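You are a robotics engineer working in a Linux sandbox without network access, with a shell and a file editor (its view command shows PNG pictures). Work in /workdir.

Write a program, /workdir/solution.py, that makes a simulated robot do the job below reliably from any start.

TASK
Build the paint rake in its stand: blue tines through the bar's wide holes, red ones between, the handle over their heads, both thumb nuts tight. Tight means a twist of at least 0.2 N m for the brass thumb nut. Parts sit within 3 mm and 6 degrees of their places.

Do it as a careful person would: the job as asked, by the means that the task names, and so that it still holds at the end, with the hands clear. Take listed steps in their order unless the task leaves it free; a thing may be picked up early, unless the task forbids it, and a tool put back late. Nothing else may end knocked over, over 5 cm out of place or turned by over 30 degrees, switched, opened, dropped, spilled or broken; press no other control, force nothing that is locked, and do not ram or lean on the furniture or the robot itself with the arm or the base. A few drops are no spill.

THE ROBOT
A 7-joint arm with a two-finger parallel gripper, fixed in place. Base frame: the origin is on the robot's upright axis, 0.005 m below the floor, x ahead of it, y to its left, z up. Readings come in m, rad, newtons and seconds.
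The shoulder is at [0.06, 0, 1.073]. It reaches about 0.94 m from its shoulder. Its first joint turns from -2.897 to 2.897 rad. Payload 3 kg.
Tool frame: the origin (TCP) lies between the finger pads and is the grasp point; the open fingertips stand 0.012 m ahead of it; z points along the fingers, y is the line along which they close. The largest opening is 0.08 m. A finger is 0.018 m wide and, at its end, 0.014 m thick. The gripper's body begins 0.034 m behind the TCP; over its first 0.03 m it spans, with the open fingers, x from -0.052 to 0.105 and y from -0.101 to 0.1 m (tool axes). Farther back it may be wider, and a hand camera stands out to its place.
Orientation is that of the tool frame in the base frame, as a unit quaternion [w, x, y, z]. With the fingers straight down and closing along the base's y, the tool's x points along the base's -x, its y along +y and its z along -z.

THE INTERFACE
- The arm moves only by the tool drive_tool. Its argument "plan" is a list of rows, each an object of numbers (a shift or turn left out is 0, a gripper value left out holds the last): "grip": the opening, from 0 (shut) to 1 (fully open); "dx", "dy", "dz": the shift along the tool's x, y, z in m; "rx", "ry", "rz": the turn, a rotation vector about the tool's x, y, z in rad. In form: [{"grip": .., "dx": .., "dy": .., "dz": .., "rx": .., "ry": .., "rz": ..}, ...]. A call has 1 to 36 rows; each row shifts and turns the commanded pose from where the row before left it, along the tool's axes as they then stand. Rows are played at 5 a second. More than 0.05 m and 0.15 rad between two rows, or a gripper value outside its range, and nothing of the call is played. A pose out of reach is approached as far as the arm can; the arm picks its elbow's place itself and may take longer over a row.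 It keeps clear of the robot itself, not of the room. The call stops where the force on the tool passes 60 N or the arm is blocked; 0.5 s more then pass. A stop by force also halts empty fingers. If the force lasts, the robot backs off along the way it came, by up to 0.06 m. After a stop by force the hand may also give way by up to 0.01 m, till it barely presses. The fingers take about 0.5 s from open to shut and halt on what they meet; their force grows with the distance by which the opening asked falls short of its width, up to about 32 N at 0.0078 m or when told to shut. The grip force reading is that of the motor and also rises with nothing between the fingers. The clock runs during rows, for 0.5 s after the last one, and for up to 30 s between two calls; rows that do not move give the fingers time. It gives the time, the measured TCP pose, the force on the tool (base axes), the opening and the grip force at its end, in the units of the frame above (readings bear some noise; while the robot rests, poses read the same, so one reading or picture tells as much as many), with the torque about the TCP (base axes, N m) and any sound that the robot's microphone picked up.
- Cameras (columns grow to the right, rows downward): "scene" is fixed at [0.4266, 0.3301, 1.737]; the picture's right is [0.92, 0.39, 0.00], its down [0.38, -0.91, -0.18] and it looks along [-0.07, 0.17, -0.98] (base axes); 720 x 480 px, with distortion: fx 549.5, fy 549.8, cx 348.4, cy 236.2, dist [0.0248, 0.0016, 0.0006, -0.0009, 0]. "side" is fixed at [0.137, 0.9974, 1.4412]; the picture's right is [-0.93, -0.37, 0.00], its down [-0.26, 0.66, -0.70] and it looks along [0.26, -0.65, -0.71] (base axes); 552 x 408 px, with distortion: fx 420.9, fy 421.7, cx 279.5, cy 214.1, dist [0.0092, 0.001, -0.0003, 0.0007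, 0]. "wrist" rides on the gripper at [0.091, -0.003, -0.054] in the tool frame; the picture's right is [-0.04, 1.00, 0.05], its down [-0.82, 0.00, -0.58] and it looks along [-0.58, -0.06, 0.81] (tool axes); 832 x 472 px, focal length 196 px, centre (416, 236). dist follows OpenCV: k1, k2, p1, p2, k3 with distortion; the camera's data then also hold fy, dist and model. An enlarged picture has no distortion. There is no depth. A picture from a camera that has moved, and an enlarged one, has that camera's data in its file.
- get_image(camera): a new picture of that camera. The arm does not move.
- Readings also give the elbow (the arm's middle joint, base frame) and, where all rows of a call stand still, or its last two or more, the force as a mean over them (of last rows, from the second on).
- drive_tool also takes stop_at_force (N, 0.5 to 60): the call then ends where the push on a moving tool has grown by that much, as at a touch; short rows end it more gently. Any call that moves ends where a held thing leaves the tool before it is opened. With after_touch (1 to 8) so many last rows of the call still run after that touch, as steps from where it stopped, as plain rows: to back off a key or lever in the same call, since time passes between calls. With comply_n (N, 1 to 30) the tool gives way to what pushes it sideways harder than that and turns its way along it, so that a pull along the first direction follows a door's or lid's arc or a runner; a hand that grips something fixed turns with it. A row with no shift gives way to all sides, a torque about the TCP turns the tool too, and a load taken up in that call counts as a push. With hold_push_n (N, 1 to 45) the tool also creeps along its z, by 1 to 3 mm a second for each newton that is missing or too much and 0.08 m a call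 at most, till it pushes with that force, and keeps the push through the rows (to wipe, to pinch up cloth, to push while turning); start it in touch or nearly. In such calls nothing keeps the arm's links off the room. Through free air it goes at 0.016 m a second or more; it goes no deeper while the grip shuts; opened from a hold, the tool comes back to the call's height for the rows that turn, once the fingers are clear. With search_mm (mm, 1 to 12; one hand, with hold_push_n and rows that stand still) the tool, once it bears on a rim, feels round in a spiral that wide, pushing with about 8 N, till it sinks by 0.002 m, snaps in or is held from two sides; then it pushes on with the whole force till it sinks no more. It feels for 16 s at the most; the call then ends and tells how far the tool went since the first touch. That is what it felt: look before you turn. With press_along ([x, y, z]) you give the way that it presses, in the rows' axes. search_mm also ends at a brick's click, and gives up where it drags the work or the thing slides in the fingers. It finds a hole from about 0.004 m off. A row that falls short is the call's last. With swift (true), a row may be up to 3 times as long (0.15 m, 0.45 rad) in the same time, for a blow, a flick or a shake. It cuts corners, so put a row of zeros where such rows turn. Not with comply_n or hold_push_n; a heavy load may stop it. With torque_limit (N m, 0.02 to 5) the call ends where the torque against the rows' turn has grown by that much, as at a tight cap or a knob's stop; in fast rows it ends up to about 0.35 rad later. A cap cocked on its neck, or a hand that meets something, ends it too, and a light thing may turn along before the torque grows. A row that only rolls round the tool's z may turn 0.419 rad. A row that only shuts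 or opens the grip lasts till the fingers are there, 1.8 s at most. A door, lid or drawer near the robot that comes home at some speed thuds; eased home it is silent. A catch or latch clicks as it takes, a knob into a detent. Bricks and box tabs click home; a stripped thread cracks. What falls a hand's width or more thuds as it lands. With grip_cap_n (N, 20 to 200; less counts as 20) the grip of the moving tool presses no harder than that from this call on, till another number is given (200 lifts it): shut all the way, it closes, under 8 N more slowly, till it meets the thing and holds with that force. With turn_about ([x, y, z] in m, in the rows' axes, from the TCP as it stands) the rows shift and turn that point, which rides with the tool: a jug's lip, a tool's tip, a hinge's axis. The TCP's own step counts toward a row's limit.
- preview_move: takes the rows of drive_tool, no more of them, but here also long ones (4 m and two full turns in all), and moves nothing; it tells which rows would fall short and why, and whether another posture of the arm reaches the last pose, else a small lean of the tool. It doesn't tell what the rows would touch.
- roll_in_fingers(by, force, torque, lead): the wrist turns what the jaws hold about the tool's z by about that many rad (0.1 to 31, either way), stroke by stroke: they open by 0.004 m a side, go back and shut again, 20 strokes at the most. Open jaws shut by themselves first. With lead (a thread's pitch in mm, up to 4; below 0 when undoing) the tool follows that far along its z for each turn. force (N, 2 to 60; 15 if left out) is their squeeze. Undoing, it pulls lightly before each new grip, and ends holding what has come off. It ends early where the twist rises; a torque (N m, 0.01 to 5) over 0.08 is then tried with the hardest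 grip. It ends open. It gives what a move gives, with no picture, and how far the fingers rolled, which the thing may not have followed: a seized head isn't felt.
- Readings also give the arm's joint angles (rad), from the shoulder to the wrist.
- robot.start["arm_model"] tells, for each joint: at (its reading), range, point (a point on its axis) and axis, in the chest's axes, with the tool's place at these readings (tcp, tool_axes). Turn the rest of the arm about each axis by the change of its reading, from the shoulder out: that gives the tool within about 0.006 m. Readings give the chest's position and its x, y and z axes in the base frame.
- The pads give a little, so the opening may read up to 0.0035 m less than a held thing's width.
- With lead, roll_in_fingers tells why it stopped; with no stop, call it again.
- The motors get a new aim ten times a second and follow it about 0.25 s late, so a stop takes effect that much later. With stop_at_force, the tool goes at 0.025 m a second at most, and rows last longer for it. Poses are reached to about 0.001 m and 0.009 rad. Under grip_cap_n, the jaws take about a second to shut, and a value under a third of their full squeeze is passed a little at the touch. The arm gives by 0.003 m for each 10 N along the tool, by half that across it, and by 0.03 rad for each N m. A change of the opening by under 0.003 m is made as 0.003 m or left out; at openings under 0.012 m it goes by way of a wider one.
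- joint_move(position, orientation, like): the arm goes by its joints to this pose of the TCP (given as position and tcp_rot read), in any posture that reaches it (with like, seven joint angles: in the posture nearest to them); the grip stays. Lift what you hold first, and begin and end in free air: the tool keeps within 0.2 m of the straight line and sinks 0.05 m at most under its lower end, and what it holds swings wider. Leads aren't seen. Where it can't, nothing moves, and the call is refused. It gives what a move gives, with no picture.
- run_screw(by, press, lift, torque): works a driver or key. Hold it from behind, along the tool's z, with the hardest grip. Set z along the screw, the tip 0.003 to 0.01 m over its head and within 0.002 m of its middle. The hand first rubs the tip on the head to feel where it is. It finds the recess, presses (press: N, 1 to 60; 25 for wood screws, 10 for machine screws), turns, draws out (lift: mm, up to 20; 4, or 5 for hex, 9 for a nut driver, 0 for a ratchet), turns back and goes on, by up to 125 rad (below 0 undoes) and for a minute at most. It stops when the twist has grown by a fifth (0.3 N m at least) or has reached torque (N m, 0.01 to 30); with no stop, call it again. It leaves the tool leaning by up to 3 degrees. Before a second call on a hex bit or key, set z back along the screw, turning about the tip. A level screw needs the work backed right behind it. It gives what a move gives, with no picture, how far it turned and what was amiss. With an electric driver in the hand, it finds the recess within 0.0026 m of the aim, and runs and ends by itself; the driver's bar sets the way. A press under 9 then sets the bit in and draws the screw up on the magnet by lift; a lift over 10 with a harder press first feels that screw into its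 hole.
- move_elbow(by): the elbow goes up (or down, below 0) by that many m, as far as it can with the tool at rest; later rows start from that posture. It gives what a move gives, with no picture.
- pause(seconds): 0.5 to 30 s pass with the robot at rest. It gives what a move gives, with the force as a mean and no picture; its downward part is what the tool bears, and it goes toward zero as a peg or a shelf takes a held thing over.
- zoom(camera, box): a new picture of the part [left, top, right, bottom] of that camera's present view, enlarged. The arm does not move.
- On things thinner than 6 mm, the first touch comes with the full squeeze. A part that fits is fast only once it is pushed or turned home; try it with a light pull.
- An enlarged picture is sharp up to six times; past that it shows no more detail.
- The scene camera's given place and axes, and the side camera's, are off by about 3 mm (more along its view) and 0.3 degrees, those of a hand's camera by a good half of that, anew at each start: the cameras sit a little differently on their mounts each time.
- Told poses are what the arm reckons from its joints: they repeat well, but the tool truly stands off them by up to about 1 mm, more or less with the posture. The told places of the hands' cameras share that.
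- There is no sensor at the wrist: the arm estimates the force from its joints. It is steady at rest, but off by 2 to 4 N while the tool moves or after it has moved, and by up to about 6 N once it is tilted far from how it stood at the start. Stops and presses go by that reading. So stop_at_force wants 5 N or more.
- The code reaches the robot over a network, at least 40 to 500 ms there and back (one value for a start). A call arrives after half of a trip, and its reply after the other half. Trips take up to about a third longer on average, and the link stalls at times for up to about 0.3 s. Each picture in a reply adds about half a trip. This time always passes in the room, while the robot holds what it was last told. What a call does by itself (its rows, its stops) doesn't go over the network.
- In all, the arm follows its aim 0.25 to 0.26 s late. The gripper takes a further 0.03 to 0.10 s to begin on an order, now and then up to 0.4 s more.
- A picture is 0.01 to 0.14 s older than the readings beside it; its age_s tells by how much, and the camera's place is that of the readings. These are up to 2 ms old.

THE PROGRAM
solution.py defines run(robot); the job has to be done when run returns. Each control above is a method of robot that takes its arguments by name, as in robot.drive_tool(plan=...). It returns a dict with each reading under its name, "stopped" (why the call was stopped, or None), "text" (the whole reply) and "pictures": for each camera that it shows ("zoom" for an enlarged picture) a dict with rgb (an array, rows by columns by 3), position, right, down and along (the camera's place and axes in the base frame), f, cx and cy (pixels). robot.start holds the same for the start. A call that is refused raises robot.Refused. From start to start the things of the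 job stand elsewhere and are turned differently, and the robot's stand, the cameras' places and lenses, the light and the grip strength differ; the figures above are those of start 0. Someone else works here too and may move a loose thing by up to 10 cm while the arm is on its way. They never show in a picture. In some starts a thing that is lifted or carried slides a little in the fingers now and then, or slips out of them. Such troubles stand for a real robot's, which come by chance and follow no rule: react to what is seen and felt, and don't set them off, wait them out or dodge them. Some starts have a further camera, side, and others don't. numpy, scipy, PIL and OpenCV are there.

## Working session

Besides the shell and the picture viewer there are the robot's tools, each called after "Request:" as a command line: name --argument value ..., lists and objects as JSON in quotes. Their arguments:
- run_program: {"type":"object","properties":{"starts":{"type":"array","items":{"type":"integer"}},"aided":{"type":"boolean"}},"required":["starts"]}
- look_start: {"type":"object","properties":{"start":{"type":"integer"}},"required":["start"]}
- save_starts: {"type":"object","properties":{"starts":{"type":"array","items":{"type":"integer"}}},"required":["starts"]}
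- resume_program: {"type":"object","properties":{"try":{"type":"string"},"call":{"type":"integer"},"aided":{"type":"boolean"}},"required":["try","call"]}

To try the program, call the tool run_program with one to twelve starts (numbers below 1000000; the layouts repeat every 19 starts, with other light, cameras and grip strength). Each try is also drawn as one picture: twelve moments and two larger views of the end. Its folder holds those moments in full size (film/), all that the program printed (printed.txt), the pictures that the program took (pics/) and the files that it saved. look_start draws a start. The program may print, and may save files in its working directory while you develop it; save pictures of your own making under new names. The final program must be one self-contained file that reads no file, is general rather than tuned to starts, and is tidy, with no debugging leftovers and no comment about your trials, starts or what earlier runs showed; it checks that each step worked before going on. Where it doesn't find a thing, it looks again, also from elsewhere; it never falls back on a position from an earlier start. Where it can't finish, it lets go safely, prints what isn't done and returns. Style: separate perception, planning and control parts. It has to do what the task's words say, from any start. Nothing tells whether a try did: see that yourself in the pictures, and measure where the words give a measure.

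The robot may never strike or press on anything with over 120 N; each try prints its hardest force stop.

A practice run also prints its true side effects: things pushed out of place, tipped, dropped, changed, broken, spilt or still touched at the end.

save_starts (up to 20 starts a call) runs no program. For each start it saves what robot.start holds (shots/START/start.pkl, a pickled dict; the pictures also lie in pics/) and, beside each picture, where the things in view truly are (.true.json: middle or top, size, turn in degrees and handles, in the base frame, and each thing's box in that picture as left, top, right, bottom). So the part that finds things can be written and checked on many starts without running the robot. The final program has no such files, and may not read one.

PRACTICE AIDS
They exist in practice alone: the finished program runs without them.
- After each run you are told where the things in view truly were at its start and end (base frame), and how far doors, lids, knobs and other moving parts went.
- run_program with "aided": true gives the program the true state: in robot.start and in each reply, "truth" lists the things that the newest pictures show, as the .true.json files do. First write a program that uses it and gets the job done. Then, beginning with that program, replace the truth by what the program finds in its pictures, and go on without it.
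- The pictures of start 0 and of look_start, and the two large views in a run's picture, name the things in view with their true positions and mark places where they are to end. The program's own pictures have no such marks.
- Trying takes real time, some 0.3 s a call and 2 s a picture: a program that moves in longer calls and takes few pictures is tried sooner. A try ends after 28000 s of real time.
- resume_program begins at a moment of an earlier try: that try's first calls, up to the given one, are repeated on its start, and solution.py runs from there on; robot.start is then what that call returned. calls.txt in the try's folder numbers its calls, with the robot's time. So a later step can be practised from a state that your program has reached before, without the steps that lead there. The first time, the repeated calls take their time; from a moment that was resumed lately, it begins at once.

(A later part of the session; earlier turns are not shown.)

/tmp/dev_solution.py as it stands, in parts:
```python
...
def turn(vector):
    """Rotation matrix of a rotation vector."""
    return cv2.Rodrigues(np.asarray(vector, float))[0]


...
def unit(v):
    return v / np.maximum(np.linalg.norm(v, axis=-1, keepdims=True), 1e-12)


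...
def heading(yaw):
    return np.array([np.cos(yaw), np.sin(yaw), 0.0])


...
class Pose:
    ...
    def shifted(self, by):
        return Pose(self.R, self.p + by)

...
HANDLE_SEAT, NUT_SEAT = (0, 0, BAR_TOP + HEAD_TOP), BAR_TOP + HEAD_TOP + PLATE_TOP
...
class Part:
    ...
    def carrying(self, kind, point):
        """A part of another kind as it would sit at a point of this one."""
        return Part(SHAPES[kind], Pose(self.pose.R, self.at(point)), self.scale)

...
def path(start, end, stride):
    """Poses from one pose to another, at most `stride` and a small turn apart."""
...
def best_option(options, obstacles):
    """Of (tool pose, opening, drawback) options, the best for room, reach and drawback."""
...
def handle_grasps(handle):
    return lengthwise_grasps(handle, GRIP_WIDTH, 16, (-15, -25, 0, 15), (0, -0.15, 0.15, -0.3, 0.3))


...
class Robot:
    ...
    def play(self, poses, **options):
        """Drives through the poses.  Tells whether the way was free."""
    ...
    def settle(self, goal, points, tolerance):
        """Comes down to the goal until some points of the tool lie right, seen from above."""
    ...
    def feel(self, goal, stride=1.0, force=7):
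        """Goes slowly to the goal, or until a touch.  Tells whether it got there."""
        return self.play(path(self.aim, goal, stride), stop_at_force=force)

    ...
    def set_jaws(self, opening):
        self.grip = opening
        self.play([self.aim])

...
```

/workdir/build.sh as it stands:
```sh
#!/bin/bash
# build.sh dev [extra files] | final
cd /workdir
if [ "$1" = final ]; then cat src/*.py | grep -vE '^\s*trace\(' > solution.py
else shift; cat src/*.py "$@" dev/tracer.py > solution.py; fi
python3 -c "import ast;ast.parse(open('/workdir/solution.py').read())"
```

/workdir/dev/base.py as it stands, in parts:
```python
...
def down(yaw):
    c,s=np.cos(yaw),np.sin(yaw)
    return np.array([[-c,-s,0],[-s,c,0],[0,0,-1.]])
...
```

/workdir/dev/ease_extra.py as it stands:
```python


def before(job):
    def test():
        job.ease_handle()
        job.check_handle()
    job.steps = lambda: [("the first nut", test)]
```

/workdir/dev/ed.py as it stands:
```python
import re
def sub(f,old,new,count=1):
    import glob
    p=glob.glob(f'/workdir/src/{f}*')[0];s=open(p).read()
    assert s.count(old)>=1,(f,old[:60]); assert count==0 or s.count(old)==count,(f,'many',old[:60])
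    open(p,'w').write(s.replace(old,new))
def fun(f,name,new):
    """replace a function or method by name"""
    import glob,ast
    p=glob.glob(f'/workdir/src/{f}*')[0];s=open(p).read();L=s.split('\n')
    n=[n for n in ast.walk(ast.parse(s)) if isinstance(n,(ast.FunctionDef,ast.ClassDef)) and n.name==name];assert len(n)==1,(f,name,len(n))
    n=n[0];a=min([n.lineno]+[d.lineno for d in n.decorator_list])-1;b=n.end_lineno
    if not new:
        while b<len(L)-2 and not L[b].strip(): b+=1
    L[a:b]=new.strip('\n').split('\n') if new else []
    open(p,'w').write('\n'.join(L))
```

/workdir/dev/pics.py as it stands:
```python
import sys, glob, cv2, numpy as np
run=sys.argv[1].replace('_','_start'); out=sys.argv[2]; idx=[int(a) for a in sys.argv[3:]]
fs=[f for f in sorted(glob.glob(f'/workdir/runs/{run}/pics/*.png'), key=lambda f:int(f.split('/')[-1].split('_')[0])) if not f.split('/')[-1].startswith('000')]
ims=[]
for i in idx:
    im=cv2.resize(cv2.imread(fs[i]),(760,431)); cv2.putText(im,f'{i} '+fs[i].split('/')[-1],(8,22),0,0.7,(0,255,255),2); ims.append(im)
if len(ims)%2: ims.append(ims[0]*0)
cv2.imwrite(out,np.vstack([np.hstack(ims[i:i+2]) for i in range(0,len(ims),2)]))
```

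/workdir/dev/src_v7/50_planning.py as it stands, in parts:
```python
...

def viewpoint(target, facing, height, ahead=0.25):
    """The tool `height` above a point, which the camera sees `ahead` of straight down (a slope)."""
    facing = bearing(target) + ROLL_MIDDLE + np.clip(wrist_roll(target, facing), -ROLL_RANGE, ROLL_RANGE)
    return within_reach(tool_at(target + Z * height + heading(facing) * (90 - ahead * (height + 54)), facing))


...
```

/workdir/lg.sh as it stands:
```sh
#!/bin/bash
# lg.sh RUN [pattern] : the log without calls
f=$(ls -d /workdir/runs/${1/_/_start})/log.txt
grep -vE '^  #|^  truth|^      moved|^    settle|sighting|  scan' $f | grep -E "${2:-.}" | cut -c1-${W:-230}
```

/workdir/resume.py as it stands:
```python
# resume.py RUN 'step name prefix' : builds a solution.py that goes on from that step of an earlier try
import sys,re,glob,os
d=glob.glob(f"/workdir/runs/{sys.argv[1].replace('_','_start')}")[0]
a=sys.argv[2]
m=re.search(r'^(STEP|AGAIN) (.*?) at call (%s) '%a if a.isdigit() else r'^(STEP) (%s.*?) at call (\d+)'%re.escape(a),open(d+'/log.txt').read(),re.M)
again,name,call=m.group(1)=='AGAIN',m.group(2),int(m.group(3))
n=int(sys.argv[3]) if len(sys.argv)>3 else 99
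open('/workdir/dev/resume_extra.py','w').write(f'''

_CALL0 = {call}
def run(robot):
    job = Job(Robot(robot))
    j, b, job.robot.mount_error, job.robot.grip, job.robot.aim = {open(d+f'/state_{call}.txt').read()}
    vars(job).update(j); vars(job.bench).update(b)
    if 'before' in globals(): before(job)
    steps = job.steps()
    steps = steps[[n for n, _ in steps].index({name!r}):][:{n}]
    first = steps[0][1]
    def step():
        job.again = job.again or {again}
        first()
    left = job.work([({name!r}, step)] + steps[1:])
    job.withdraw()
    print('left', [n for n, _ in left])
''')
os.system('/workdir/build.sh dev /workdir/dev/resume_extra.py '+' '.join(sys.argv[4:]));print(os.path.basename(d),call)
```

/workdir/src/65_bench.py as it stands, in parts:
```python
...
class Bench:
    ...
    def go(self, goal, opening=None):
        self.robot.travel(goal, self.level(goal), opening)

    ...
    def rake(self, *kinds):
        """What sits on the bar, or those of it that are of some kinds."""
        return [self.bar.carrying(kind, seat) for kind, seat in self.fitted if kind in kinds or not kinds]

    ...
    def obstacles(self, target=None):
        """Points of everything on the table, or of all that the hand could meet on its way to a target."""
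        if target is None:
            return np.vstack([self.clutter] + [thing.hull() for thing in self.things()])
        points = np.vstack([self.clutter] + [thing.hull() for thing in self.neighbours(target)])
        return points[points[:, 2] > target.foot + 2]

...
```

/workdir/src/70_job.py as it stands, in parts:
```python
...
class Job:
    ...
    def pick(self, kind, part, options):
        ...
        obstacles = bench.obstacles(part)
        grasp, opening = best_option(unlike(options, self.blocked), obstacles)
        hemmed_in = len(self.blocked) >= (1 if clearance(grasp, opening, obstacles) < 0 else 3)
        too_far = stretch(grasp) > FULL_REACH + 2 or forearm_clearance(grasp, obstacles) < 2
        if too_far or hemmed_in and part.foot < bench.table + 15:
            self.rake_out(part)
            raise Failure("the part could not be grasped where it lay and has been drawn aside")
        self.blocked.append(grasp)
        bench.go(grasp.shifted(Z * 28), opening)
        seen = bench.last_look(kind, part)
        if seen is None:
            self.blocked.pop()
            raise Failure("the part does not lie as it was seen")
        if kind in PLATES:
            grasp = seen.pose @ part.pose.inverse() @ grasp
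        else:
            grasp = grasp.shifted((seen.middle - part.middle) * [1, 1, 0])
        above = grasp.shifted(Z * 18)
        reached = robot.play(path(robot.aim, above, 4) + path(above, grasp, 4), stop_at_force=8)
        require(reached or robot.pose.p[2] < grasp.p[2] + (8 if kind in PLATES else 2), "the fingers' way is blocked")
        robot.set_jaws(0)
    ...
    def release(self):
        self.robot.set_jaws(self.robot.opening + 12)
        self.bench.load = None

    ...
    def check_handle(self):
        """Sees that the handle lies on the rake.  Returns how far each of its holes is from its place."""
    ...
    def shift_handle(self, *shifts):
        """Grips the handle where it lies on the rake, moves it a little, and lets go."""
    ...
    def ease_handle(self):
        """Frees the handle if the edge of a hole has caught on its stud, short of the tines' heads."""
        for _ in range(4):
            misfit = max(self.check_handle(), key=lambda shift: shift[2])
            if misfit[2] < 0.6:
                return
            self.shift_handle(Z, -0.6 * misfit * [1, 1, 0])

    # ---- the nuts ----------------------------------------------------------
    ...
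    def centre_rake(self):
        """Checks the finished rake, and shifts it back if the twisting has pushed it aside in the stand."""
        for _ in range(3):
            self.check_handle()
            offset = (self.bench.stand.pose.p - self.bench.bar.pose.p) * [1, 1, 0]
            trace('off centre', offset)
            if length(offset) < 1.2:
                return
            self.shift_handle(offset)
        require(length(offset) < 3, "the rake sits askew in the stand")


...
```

```bash
cd /workdir && python3 - <<'EOF'
import sys
sys.path.insert(0,'dev')
from ed import *
sub('70','''            misfit = max(self.check_handle(), key=lambda shift: shift[2])
            if misfit[2] < 0.6:
                return
            self.shift_handle(Z, -0.6 * misfit * [1, 1, 0])
''','''            misfits = self.check_handle()
            if misfits[:, 2].max() < 0.6:
                return
            self.shift_handle(Z, -0.9 * unit(misfits.mean(0) * [1, 1, 0]))
''')
sub('70','''        bench.go(grasp.shifted(Z * 28), opening)
        robot.feel(grasp, stride=4)
        robot.set_jaws(0)
        for shift''','''        bench.go(grasp.shifted(Z * 28), opening)
        robot.settle(grasp.shifted(Z * 23), [-110 * X, 110 * X], 0.45)
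        robot.feel(grasp, stride=4)
        robot.set_jaws(0)
        for shift''')
EOF
python3 resume.py 035_124 'the first nut' 1 dev/ease_extra.py
```

```text
035_start124 173
```

Request:
resume_program --try "035_start124" --call 173

```text
start 124: the program ran to its end; ended at 299 s after 18 calls; force stops 0; side effects: none; picture: runs/044_start124/film.png
truly, at the start (base frame, m): grey rake stand middle [0.417, 0.479, 0.913], turned -38.0 degrees; rake bar middle [0.374, 0.354, 0.904], turned -30.0 degrees; broad blue tine middle [0.146, 0.556, 0.915], turned -172.0 degrees; fine red tine middle [0.102, 0.556, 0.915], turned 48.0 degrees; fine red tine middle [0.19, 0.556, 0.915], turned -104.0 degrees; fine red tine middle [0.146, 0.604, 0.915], turned 140.0 degrees; fine red tine middle [0.19, 0.604, 0.915], turned 114.0 degrees; broad blue tine middle [0.102, 0.604, 0.915], turned 4.0 degrees; rake handle middle [0.639, 0.229, 0.9], turned -31.0 degrees; brass thumb nut middle [0.577, 0.402, 0.886], turned -42.0 degrees; brass thumb nut middle [0.651, 0.385, 0.886], turned 38.0 degrees; tine block middle [0.146, 0.58, 0.905], turned 0.0 degrees
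truly, at the end (base frame, m): grey rake stand middle [0.417, 0.479, 0.913], turned -38.0 degrees; rake bar middle [0.416, 0.48, 0.964], turned -38.0 degrees; broad blue tine middle [0.356, 0.528, 0.935], turned -172.0 degrees; fine red tine middle [0.38, 0.509, 0.935], turned 58.0 degrees; fine red tine middle [0.404, 0.49, 0.935], turned -94.0 degrees; fine red tine middle [0.428, 0.471, 0.935], turned 101.0 degrees; fine red tine middle [0.453, 0.452, 0.935], turned 113.0 degrees; broad blue tine middle [0.476, 0.433, 0.935], turned 3.0 degrees; rake handle middle [0.416, 0.48, 0.988], turned -38.0 degrees; brass thumb nut middle [0.577, 0.402, 0.886], turned -42.0 degrees; brass thumb nut middle [0.651, 0.385, 0.886], turned 38.0 degrees; rubber dabber middle [0.408, 0.68, 0.926], turned -46.0 degrees; white-tipped stir stick middle [0.671, 0.518, 0.947], turned -147.0 degrees; white paint cup middle [0.687, 0.528, 0.927], turned 13.0 degrees; plastic paint spreader middle [0.472, 0.752, 0.887], turned -44.0 degrees; fork middle [0.345, 0.792, 0.893], turned -46.0 degrees
left []
```

```bash
cd /workdir && grep -E 'misfits|TROUBLE' runs/044_start124/log.txt | cut -c1-160; python3 resume.py 034_112 'the first nut' 1 dev/ease_extra.py
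```

```text
  misfits [ 0.94 -0.08  1.65] [ 0.94 -0.23  1.82]
  misfits [-0.26 -0.29 -0.56] [-0.26  0.13 -0.55]
  misfits [-0.18 -0.25 -0.44] [-0.18  0.1  -0.54]
034_start112 191
```

Request:
resume_program --try "034_start112" --call 191

```text
start 112: the program ran to its end; ended at 414 s after 49 calls; force stops 0; side effects: none; picture: runs/045_start112/film.png
truly, at the start (base frame, m): grey rake stand middle [0.572, 0.514, 0.829], turned -36.0 degrees; rake bar middle [0.39, 0.499, 0.821], turned -43.0 degrees; broad blue tine middle [0.344, 0.657, 0.831], turned 156.0 degrees; fine red tine middle [0.32, 0.69, 0.831], turned -171.0 degrees; fine red tine middle [0.369, 0.623, 0.831], turned -139.0 degrees; fine red tine middle [0.381, 0.683, 0.831], turned 129.0 degrees; fine red tine middle [0.405, 0.65, 0.831], turned -137.0 degrees; broad blue tine middle [0.357, 0.717, 0.831], turned -30.0 degrees; rake handle middle [0.69, 0.227, 0.817], turned -30.0 degrees; brass thumb nut middle [0.733, 0.381, 0.803], turned 108.0 degrees; brass thumb nut middle [0.686, 0.354, 0.803], turned -67.0 degrees
truly, at the end (base frame, m): grey rake stand middle [0.572, 0.514, 0.829], turned -36.0 degrees; rake bar middle [0.571, 0.514, 0.877], turned -36.0 degrees; rake handle middle [0.57, 0.514, 0.902], turned -36.0 degrees; brass thumb nut middle [0.733, 0.381, 0.803], turned 108.0 degrees; brass thumb nut middle [0.686, 0.354, 0.803], turned -67.0 degrees; white-tipped stir stick middle [0.719, 0.559, 0.865], turned 157.0 degrees; white paint cup middle [0.736, 0.552, 0.844], turned -43.0 degrees; rubber dabber middle [0.573, 0.661, 0.836], turned -49.0 degrees; plastic paint spreader middle [0.64, 0.728, 0.804], turned -47.0 degrees;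 tall clear cup middle [0.827, 0.629, 0.855], turned -99.0 degrees; fork middle [0.523, 0.769, 0.81], turned -49.0 degrees; teaspoon middle [0.478, 0.757, 0.807], turned -45.0 degrees; tool tray middle [0.555, 0.769, 0.804], turned -49.0 degrees; tine block middle [0.362, 0.67, 0.822], turned -56.0 degrees; clean stir stick middle [0.534, 0.813, 0.801], turned -48.0 degrees; wide-tooth comb middle [0.578, 0.844, 0.802], turned -46.0 degrees
left []
```

```bash
cd /workdir && grep -E 'misfits|TROUBLE' runs/045_start112/log.txt | cut -c1-160
```

```text
  misfits [ 0.45 -1.4   0.88] [ 0.44 -0.39  2.24]
  misfits [ 0.58 -0.33  1.03] [0.57 1.03 2.07]
  misfits [ 0.3  -1.33  0.8 ] [0.28 0.84 2.07]
  misfits [ 0.33 -1.33  0.98] [0.32 0.92 2.  ]
  misfits [ 0.33 -1.22  0.93] [0.31 1.07 2.04]
```

```bash
cd /workdir && grep -E 'misfits|  #|option|settle|moved|track bar|seated' runs/045_start112/log.txt | sed -e 's/ q \[.*\]//' -e "s/{'stop_at_force': //" | cut -c1-150 | sed -n 18,62p
```

```text
  #203 drive 1  t 350.70 [582.8 505.2 909.8] F [0.8, 0.5, 0.3] Mz 0.06 open 30.80 0.00
  #204 drive 2  t 351.90 [583.  504.6 937.8] F [0.0, -0.3, -0.1] Mz 0.05 open 30.80 0.10
      moved [ 0.17  0.49 -0.19] [1.24 3.8  1.79]
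  #205 drive 14  t 355.40 [590.4 540.9 955.7] F [0.2, 0.4, 0.7] Mz 0.08 open 80.10 0.00
      moved [-0.13 -0.07  0.22] [-0.88 -2.69 -0.09]
  track bar [pic 2 rec 4] <bar [570.86 514.36 852.58] yaw 143.91 tilt 0.0 sup 0.91> [0.79 0.6  0.11]
handle seated [pic 2 rec 5] <handle [570.18 514.48 880.86] yaw 144.28 tilt 0.4 sup 0.98> [0.62 0.31 1.55]
  misfits [ 0.58 -0.33  1.03] [0.57 1.03 2.07]
      option <[582.98 505.53 908.77] [171.15 -55.76   0.  ]> 34.72 stretch 640.80 room 50.83 cost 3.75
  #207 drive 14  t 359.60 [582.9 505.5 938.2] F [0.9, 1.5, 0.0] Mz -0.02 open 34.30 0.00
      moved [-0.05  0.07 -0.59] [ 1.9  -0.62 -1.57]
  #208 drive 1 15} t 360.50 [582.7 505.7 937. ] F [0.7, 1.0, 0.3] Mz 0.00 open 34.30 0.10
  #209 drive 3  t 361.90 [582.7 505.8 931.8] F [0.8, 1.0, 0.5] Mz 0.11 open 34.30 0.00
      moved [-0.39 -0.05 -0.03] [ 1.9  -0.62  0.33]
    settle 0.40
  #210 drive 6 7} t 363.80 [583.  505.9 908.6] F [0.4, 0.5, 0.8] Mz 0.06 open 34.30 0.00
  #211 drive 1  t 365.00 [583.  505.7 908.5] F [0.5, 0.2, 0.8] Mz 0.09 open 18.50 31.20
  #212 drive 4 15} t 366.50 [582.8 505.5 909.5] F [0.5, 0.5, 0.7] Mz 0.05 open 18.50 30.70
  #213 drive 4 15} t 368.10 [582.8 505.5 909.5] F [0.5, 0.4, 0.7] Mz 0.07 open 18.50 30.90
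  #214 drive 1  t 369.20 [583.8 504.9 909.5] F [0.0, 0.9, 0.7] Mz 0.09 open 30.80 0.00
  #215 drive 2  t 370.40 [583.4 505.4 938.4] F [1.1, 0.2, 0.4] Mz 0.09 open 30.80 0.00
      moved [-0.36  0.32 -0.79] [ 1.9  -0.62  0.33]
  #216 drive 14  t 374.30 [589.7 540.4 954.8] F [1.3, -0.8, 0.5] Mz 0.07 open 79.80 0.00
      moved [0.08 0.11 1.22] [-4.5   4.44  5.56]
  track bar [pic 3 rec 7] <bar [570.68 514.43 852.59] yaw 143.94 tilt 0.0 sup 0.91> [0.77 0.06 0.01]
handle seated [pic 3 rec 8] <handle [570.54 514.82 880.76] yaw 144.54 tilt 0.4 sup 0.96> [ 0.34 -0.23  1.44]
  misfits [ 0.3  -1.33  0.8 ] [0.28 0.84 2.07]
      option <[582.81 505.6  908.77] [171.16 -55.71   0.  ]> 34.72 stretch 640.72 room 50.83 cost 3.75
  #218 drive 14  t 378.50 [582.6 505.7 937.9] F [0.5, 0.2, 0.4] Mz 0.04 open 35.00 0.10
      moved [-0.23  0.04 -0.29] [1.24 3.8  0.94]
  #219 drive 1 15} t 379.50 [582.8 505.6 936.3] F [0.9, 0.3, 0.5] Mz 0.06 open 35.00 0.00
  #220 drive 3  t 380.80 [582.7 505.7 930.7] F [0.7, 0.2, 1.0] Mz 0.11 open 35.00 0.10
      moved [-0.15 -0.02  1.07] [1.24 3.81 3.46]
    settle 0.43
  #221 drive 6 7} t 382.80 [583.  505.4 908.3] F [0.4, 0.1, 0.7] Mz 0.19 open 35.00 0.10
  #222 drive 1  t 383.90 [583.  505.3 908.4] F [0.4, -0.3, 0.4] Mz 0.16 open 18.50 31.50
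  #223 drive 4 15} t 385.40 [583.1 505.4 908.8] F [0.7, -0.1, 0.0] Mz 0.15 open 18.50 31.40
  #224 drive 4 15} t 387.00 [583.1 505.4 908.8] F [0.5, -0.1, 0.1] Mz 0.08 open 18.50 31.10
  #225 drive 1  t 388.10 [583.1 505.4 908.9] F [0.6, -0.3, 0.0] Mz 0.18 open 30.80 0.10
  #226 drive 2  t 389.30 [583.4 504.7 937. ] F [0.5, 0.3, -0.3] Mz 0.05 open 30.80 0.00
      moved [ 0.32 -0.2   0.61] [ 2.57 -5.04 -5.38]
  #227 drive 14  t 392.90 [589.8 540.8 955.7] F [0.7, -0.5, 0.6] Mz -0.04 open 79.40 0.10
      moved [-0.35  0.06  0.33] [-0.91  1.78  3.49]
  track bar [pic 4 rec 10] <bar [570.52 514.11 852.58] yaw 144.09 tilt 0.0 sup 0.92> [ 0.66  0.35 -0.01]
handle seated [pic 4 rec 11] <handle [570.37 514.53 880.8 ] yaw 144.72 tilt 0.4 sup 0.98> [ 0.37 -0.25  1.49]
```

```bash
cd /workdir && python3 - <<'EOF'
import sys
sys.path.insert(0,'dev')
from ed import *
fun('70','shift_handle','''    def grip_handle(self):
        """Grips the handle where it lies on the rake."""
        robot, bench = self.robot, self.bench
        handle = bench.bar.carrying("handle", HANDLE_SEAT)
        grasp, opening = best_option(handle_grasps(handle), bench.obstacles(handle))
        bench.go(grasp.shifted(Z * 28), opening)
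        robot.feel(grasp, stride=4)
        robot.set_jaws(0)
''')
sub('70','''            misfits = self.check_handle()
            if misfits[:, 2].max() < 0.6:
                return
            self.shift_handle(Z, -0.9 * unit(misfits.mean(0) * [1, 1, 0]))
''','''            gaps = self.check_handle()[:, 2]
            if gaps.max() < 0.6:
                return
            self.grip_handle()
            self.robot.play(jiggle(self.robot.aim.shifted(Z), gaps.mean() + 2.5), stop_at_force=10)
            self.release()
''')
sub('70','''            self.shift_handle(offset)
''','''            self.grip_handle()
            self.robot.feel(self.robot.aim.shifted(offset), stride=0.3, force=15)
            self.release()
''')
sub('50','''def viewpoint(target''','''def jiggle(start, depth):
    """Poses that circle and twist a little on their way down."""
    return [start.shifted(1.6 * np.sqrt(np.sin(np.pi * t)) * heading(8 * np.pi * t) - Z * depth * t)
            @ Pose(turn(Z * 0.014 * np.sin(5 * np.pi * t))) for t in np.linspace(0, 1, 36)]


def viewpoint(target''')
EOF
python3 resume.py 034_112 'the first nut' 1 dev/ease_extra.py
```

```text
034_start112 191
```

Request:
resume_program --try "034_start112" --call 191

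```text
start 112: the program ran to its end; ended at 364 s after 16 calls; force stops 0; side effects: none; picture: runs/046_start112/film.png
truly, at the start (base frame, m): grey rake stand middle [0.572, 0.514, 0.829], turned -36.0 degrees; rake bar middle [0.39, 0.499, 0.821], turned -43.0 degrees; broad blue tine middle [0.344, 0.657, 0.831], turned 156.0 degrees; fine red tine middle [0.32, 0.69, 0.831], turned -171.0 degrees; fine red tine middle [0.369, 0.623, 0.831], turned -139.0 degrees; fine red tine middle [0.381, 0.683, 0.831], turned 129.0 degrees; fine red tine middle [0.405, 0.65, 0.831], turned -137.0 degrees; broad blue tine middle [0.357, 0.717, 0.831], turned -30.0 degrees; rake handle middle [0.69, 0.227, 0.817], turned -30.0 degrees; brass thumb nut middle [0.733, 0.381, 0.803], turned 108.0 degrees; brass thumb nut middle [0.686, 0.354, 0.803], turned -67.0 degrees
truly, at the end (base frame, m): grey rake stand middle [0.572, 0.514, 0.829], turned -36.0 degrees; rake bar middle [0.571, 0.514, 0.877], turned -36.0 degrees; rake handle middle [0.571, 0.515, 0.899], turned -36.0 degrees; brass thumb nut middle [0.733, 0.381, 0.803], turned 108.0 degrees; brass thumb nut middle [0.686, 0.354, 0.803], turned -67.0 degrees; white-tipped stir stick middle [0.719, 0.559, 0.865], turned 157.0 degrees; white paint cup middle [0.736, 0.552, 0.844], turned -43.0 degrees; rubber dabber middle [0.573, 0.661, 0.836], turned -49.0 degrees; plastic paint spreader middle [0.64, 0.728, 0.804], turned -47.0 degrees; tall clear cup middle [0.827, 0.629, 0.855], turned -99.0 degrees; fork middle [0.523, 0.769, 0.81], turned -49.0 degrees; teaspoon middle [0.478, 0.757, 0.807], turned -45.0 degrees; tool tray middle [0.555, 0.769, 0.804], turned -49.0 degrees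; tine block middle [0.362, 0.67, 0.822], turned -56.0 degrees; clean stir stick middle [0.534, 0.813, 0.801], turned -48.0 degrees; wide-tooth comb middle [0.578, 0.844, 0.802], turned -46.0 degrees
left []
```

```bash
cd /workdir && grep -E 'misfits|TROUBLE|drive 36|track' runs/046_start112/log.txt | cut -c1-180;  python3 resume.py 034_118 'the first nut' 1 dev/ease_extra.py
```

```text
  track stand [pic 1 rec 0] <stand [571.44 513.88 796.17] yaw 143.74 tilt 0.0 sup 0.65>
  track bar [pic 1 rec 1] <bar [571.21 514.85 852.47] yaw 143.74 tilt 0.0 sup 0.87> [0.76 0.18 0.06]
  misfits [ 0.45 -1.4   0.88] [ 0.44 -0.39  2.24]
  #200 drive 36 {'stop_at_force': 10} t 353.70 [583.3 505.7 906.6] F [0.2, 0.3, -0.1] Mz 0.03 open 18.50 31.30 q [ 0.89  1.37 -0.76  1.17 -1.37]
  track stand [pic 2 rec 3] <stand [571.55 514.06 796.28] yaw 143.72 tilt 0.0 sup 0.67>
  track bar [pic 2 rec 4] <bar [570.82 514.44 852.58] yaw 143.74 tilt 0.0 sup 0.88> [0.81 0.56 0.11]
  misfits [ 0.11 -1.18 -1.25] [0.1  0.26 0.14]
  track stand [pic 3 rec 6] <stand [571.64 514.01 796.24] yaw 143.73 tilt 0.0 sup 0.67>
  track bar [pic 3 rec 7] <bar [570.92 514.38 852.56] yaw 143.75 tilt 0.0 sup 0.91> [ 0.8  -0.01 -0.02]
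  misfits [ 0.27 -1.15 -1.16] [0.27 0.2  0.02]
034_start118 243
```

Request:
resume_program --try "034_start118" --call 243

```text
start 118: the program ran to its end; ended at 458 s after 15 calls; force stops 0; side effects: none; picture: runs/047_start118/film.png
truly, at the start (base frame, m): grey rake stand middle [0.381, 0.692, 0.774], turned -32.0 degrees; rake bar middle [0.303, 0.554, 0.767], turned -31.0 degrees; broad blue tine middle [0.145, 0.715, 0.776], turned 72.0 degrees; fine red tine middle [0.117, 0.741, 0.776], turned 106.0 degrees; fine red tine middle [0.174, 0.69, 0.776], turned 47.0 degrees; fine red tine middle [0.174, 0.747, 0.776], turned -151.0 degrees; fine red tine middle [0.202, 0.721, 0.776], turned -151.0 degrees; broad blue tine middle [0.145, 0.772, 0.776], turned 82.0 degrees; rake handle middle [0.574, 0.404, 0.763], turned -37.0 degrees; brass thumb nut middle [0.543, 0.609, 0.75], turned -33.0 degrees; brass thumb nut middle [0.62, 0.516, 0.75], turned -53.0 degrees
truly, at the end (base frame, m): grey rake stand middle [0.381, 0.692, 0.774], turned -32.0 degrees; rake bar middle [0.382, 0.691, 0.821], turned -32.0 degrees; broad blue tine middle [0.325, 0.727, 0.795], turned 42.0 degrees; fine red tine middle [0.393, 0.684, 0.795], turned 56.0 degrees; fine red tine middle [0.348, 0.713, 0.795], turned -24.0 degrees; fine red tine middle [0.415, 0.67, 0.795], turned -154.0 degrees; fine red tine middle [0.37, 0.699, 0.795], turned -152.0 degrees; broad blue tine middle [0.438, 0.655, 0.795], turned 71.0 degrees; rake handle middle [0.382, 0.691, 0.843], turned -32.0 degrees; brass thumb nut middle [0.543, 0.609, 0.75], turned -33.0 degrees; brass thumb nut middle [0.62, 0.516, 0.75], turned -53.0 degrees; rubber dabber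 middle [0.434, 0.887, 0.785], turned 5.0 degrees; white-tipped stir stick middle [0.617, 0.726, 0.804], turned 172.0 degrees; teaspoon middle [0.316, 0.869, 0.753], turned 9.0 degrees; fork middle [0.332, 0.905, 0.755], turned 5.0 degrees; white paint cup middle [0.633, 0.724, 0.786], turned -28.0 degrees
left []
```

```bash
cd /workdir && grep -E 'misfits|TROUBLE|drive 36' runs/047_start118/log.txt | cut -c1-180;  python3 resume.py 039_147 'the first nut' 1 dev/ease_extra.py
```

```text
  misfits [-1.12 -0.19 -1.09] [-1.14 -0.82  1.98]
  #251 drive 36 {'stop_at_force': 10} t 446.50 [394.7 683.8 851.5] F [-0.2, 0.0, 3.8] Mz -0.07 open 17.10 62.80 q [ 0.39  1.18 -0.38  1.05 -1.29]
  misfits [-1.32 -0.38 -0.96] [-1.33  0.18  0.18]
  misfits [-1.36 -0.37 -0.97] [-1.36  0.24  0.19]
039_start147 179
```

Request:
resume_program --try "039_start147" --call 179

```text
start 147: the program ran to its end; ended at 333 s after 16 calls; force stops 0; side effects: none; picture: runs/048_start147/film.png
truly, at the start (base frame, m): grey rake stand middle [0.701, 0.316, 0.951], turned -68.0 degrees; rake bar middle [0.581, 0.252, 0.942], turned -55.0 degrees; broad blue tine middle [0.55, 0.512, 0.953], turned -174.0 degrees; fine red tine middle [0.517, 0.538, 0.953], turned 109.0 degrees; fine red tine middle [0.582, 0.485, 0.953], turned 106.0 degrees; fine red tine middle [0.578, 0.547, 0.953], turned -74.0 degrees; fine red tine middle [0.611, 0.521, 0.953], turned 66.0 degrees; broad blue tine middle [0.546, 0.573, 0.953], turned 105.0 degrees; rake handle middle [0.82, 0.001, 0.937], turned -38.0 degrees; brass thumb nut middle [0.847, 0.187, 0.921], turned -44.0 degrees; brass thumb nut middle [0.891, 0.118, 0.921], turned -75.0 degrees
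truly, at the end (base frame, m): grey rake stand middle [0.701, 0.316, 0.951], turned -68.0 degrees; rake bar middle [0.701, 0.317, 1.007], turned -68.0 degrees; rake handle middle [0.701, 0.316, 1.033], turned 112.0 degrees; brass thumb nut middle [0.847, 0.187, 0.921], turned -44.0 degrees; brass thumb nut middle [0.891, 0.118, 0.921], turned -75.0 degrees; white-tipped stir stick middle [0.92, 0.353, 0.99], turned 166.0 degrees; rubber dabber middle [0.805, 0.485, 0.96], turned -49.0 degrees; white paint cup middle [0.94, 0.348, 0.967], turned -34.0 degrees; teaspoon middle [0.709, 0.584, 0.926], turned -45.0 degrees; tine block middle [0.564, 0.529, 0.943], turned -39.0 degrees; fork middle [0.756, 0.595, 0.929], turned -49.0 degrees; plastic paint spreader middle [0.876, 0.554, 0.922], turned -47.0 degrees; tool tray middle [0.788, 0.595, 0.923], turned -49.0 degrees; clean stir stick middle [0.767, 0.64, 0.919], turned -48.0 degrees; tall clear cup middle [1.09, 0.37, 0.975], turned -91.0 degrees; wide-tooth comb middle [0.813, 0.673, 0.921], turned -46.0 degrees
left []
```

```bash
cd /workdir && grep -E 'misfits|TROUBLE|drive 36' runs/048_start147/log.txt | cut -c1-180; ./lg.sh 039_157 | sed -n '/STEP the bar/,/STEP tine 1/p' | cut -c1-170 | grep -v option
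```

```text
  misfits [ 0.63 -0.2  -0.83] [ 0.61 -1.15  1.82]
  #188 drive 36 {'stop_at_force': 10} t 323.70 [ 706.8  303.3 1041.3] F [-1.5, 1.5, 3.7] Mz 0.03 open 18.60 31.30 q [ 0.22  1.35 -0.13  1.24 -1.45]
  misfits [-0.51 -0.75 -0.67] [-0.52  0.26 -0.45]
  misfits [-0.4  -0.68 -0.62] [-0.4   0.17 -0.7 ]
STEP the bar in the stand at call 27 real 51 cpu 9
inspect stand [pic 14 rec 13] <stand [479.54 446.21 852.49] yaw 139.69 tilt 0.0 sup 0.71>
inspect bar [pic 15 rec 14] <bar [311.39 455.22 852.65] yaw 143.54 tilt 0.0 sup 0.99>
  last look [pic 16 rec 15] <bar [311.33 455.14 852.85] yaw 143.57 tilt 0.0 sup 0.98> [-0.08 -0.11  0.4 ]
  in hand [pic 17 rec 16] <bar [478.49 445.74 951.33] yaw 139.96 tilt 0.2 sup 0.98> [29.8  -0.   13.91] [29.93  0.12 14.04] [ 0.03  0.41 -0.34]
  down [ 0.12  0.18 -0.18]
  track stand [pic 18 rec 17] <stand [479.14 446.6  852.39] yaw 139.45 tilt 0.0 sup 0.45>
  track bar [pic 18 rec 18] <bar [481.19 447.06 912.56] yaw 139.36 tilt 0.0 sup 0.20> [-0.71 -1.58  0.56]
  candidates loaded stand [pic 19 rec 19] <loaded stand [477.51 444.33 852.65] yaw 140.82 tilt 0.0 sup 0.61>
inspect loaded stand [pic 19 rec 20] <loaded stand [477.51 444.33 852.65] yaw 140.82 tilt 0.0 sup 0.61>
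  track stand [pic 20 rec 21] <stand [477.13 444.37 852.38] yaw 140.79 tilt 0.0 sup 0.80>
  track bar [pic 20 rec 22] <bar [478.03 445.01 913.75] yaw 140.60 tilt 0.0 sup 0.19> [-0.01 -0.83  1.8 ]
  candidates loaded stand [pic 21 rec 23] <loaded stand [477.45 444.55 852.65] yaw 140.83 tilt 0.0 sup 0.63>
inspect loaded stand [pic 21 rec 24] <loaded stand [477.45 444.55 852.65] yaw 140.83 tilt 0.0 sup 0.63>
TROUBLE the bar in the stand the bar is not in the stand
AGAIN the bar in the stand at call 52 real 94 cpu 13
inspect stand [pic 22 rec 25] <stand [477.41 444.54 852.65] yaw 140.83 tilt 0.0 sup 0.72>
  candidates bar [pic 23 rec 26] <bar [542.43 484.07 871.01] yaw 156.52 tilt 108.4 sup 0.84>
inspect bar [pic 23 rec 27] <bar [542.43 484.07 871.01] yaw 156.52 tilt 108.4 sup 0.84>
  two views [pic 23 rec 28] <bar [542.15 483.71 872.09] yaw 156.56 tilt 111.2 sup 0.82> -1.11
  two views [pic 24 rec 29] <bar [542.15 483.71 872.09] yaw 156.56 tilt 111.2 sup 0.82>
  last look [pic 25 rec 30] <bar [542.52 483.59 870.89] yaw 156.59 tilt 111.2 sup 0.74> [ 0.37 -0.13 -2.32]
  candidates bar [pic 26 rec 31] <bar [229.65 511.02 852.65] yaw 15.64 tilt 0.0 sup 0.99>
inspect bar [pic 26 rec 32] <bar [229.65 511.02 852.65] yaw 15.64 tilt 0.0 sup 0.99>
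  last look [pic 27 rec 33] <bar [229.7  510.64 852.67] yaw 15.61 tilt 0.0 sup 0.98> [ 0.03 -0.32 -0.24]
  in hand [pic 28 rec 34] <bar [477.89 444.17 946.49] yaw 141.06 tilt 0.3 sup 1.00> [ 0.16  0.   13.73] [ 1.08  0.1  19.14] [ 0.02  0.17 -0.04]
  down [0.12 0.11 0.09]
  track stand [pic 29 rec 35] <stand [477.22 444.68 852.28] yaw 140.82 tilt 0.0 sup 0.79>
  track bar [pic 29 rec 36] <bar [477.06 445.36 911.94] yaw 140.85 tilt 0.0 sup 0.95> [ 0.85 -0.24 -0.23]
bar seated <bar [477.1  445.35 911.94] yaw 140.87 tilt 0.1 sup 0.95> -0.24
STEP tine 1 (blue) at call 87 real 168 cpu 21
```

```bash
cd /workdir && sed -n '/in hand \[pic 17/,/pic 18 rec 18/p' runs/039_start157/log.txt | cut -c1-220; python3 dev/pics.py 039_157 /tmp/m157.png 17 18
```

```text
  in hand [pic 17 rec 16] <bar [478.49 445.74 951.33] yaw 139.96 tilt 0.2 sup 0.98> [29.8  -0.   13.91] [29.93  0.12 14.04] [ 0.03  0.41 -0.34]
  #39 drive 3  t 64.10 [457.1 465.8 938.9] F [-0.1, -0.2, -1.4] Mz 0.03 open 28.70 33.80 q [-0.33  1.96  0.16  0.85 -1.67]
      moved [ 0.04 -0.13  0.22] [-5.94  1.09  1.65]
    settle 0.19
  #40 drive 14 {'stop_at_force': 7} t 67.30 [457.1 465.9 926.2] F [0.1, -0.8, -0.3] Mz 0.02 open 28.70 33.90 q [-0.31  1.97  0.17  0.82 -1.68] STOP stopped in row 12: TOUCH
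  down [ 0.12  0.18 -0.18]
  #41 drive 1  t 68.20 [458.2 466.6 926.4] F [2.5, 1.1, -0.9] Mz 0.01 open 40.30 0.00 q [-0.31  1.96  0.17  0.82 -1.68]
  #42 drive 3  t 69.50 [ 456.9  465.2 1000.5] F [1.0, 0.3, -0.6] Mz -0.01 open 40.70 0.20 q [-0.32  1.91  0.11  0.98 -1.64]
      moved [0.31 0.66 0.5 ] [-1.87  0.69  2.58]
  #43 drive 14  t 73.00 [ 500.7  470.6 1012.9] F [0.8, -0.8, -0.9] Mz 0.03 open 79.60 0.10 q [-0.51  1.76  0.22  1.05 -0.19]
      moved [ 0.07 -0.33 -0.43] [-8.1  -1.54 -1.11]
  track stand [pic 18 rec 17] <stand [479.14 446.6  852.39] yaw 139.45 tilt 0.0 sup 0.45>
  track bar [pic 18 rec 18] <bar [481.19 447.06 912.56] yaw 139.36 tilt 0.0 sup 0.20> [-0.71 -1.58  0.56]
```

View /tmp/m157.png

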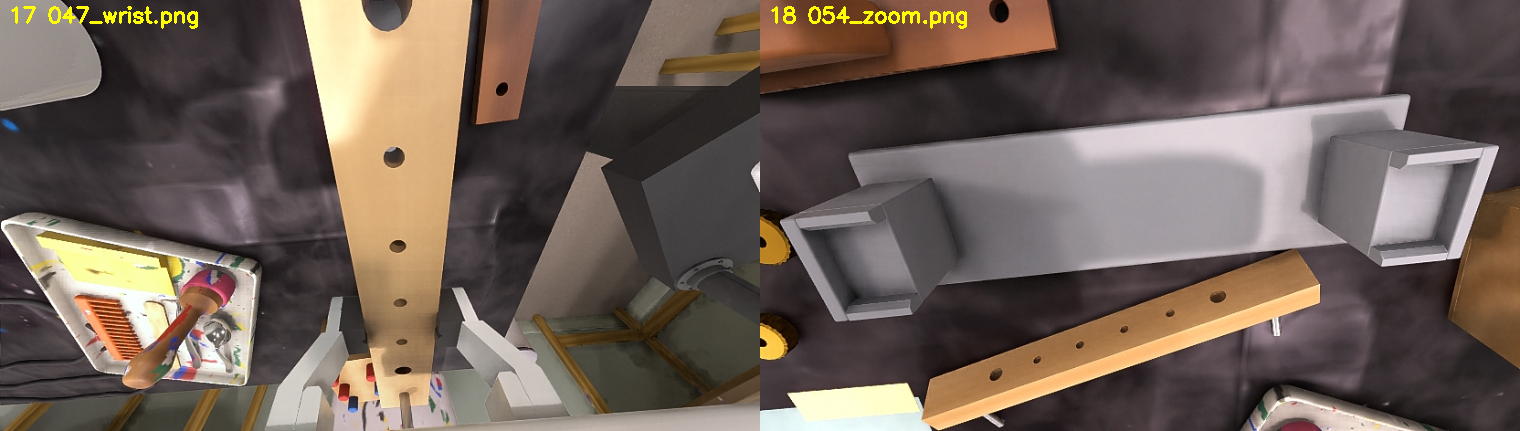

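```bash
cd /workdir && ./build.sh dev && python3 dev/undef.py; awk 'length>120' src/*.py | grep -v 'trace(' ; rm -rf dev/src_v8; cp -r src dev/src_v8
```

```text
(no output)
```

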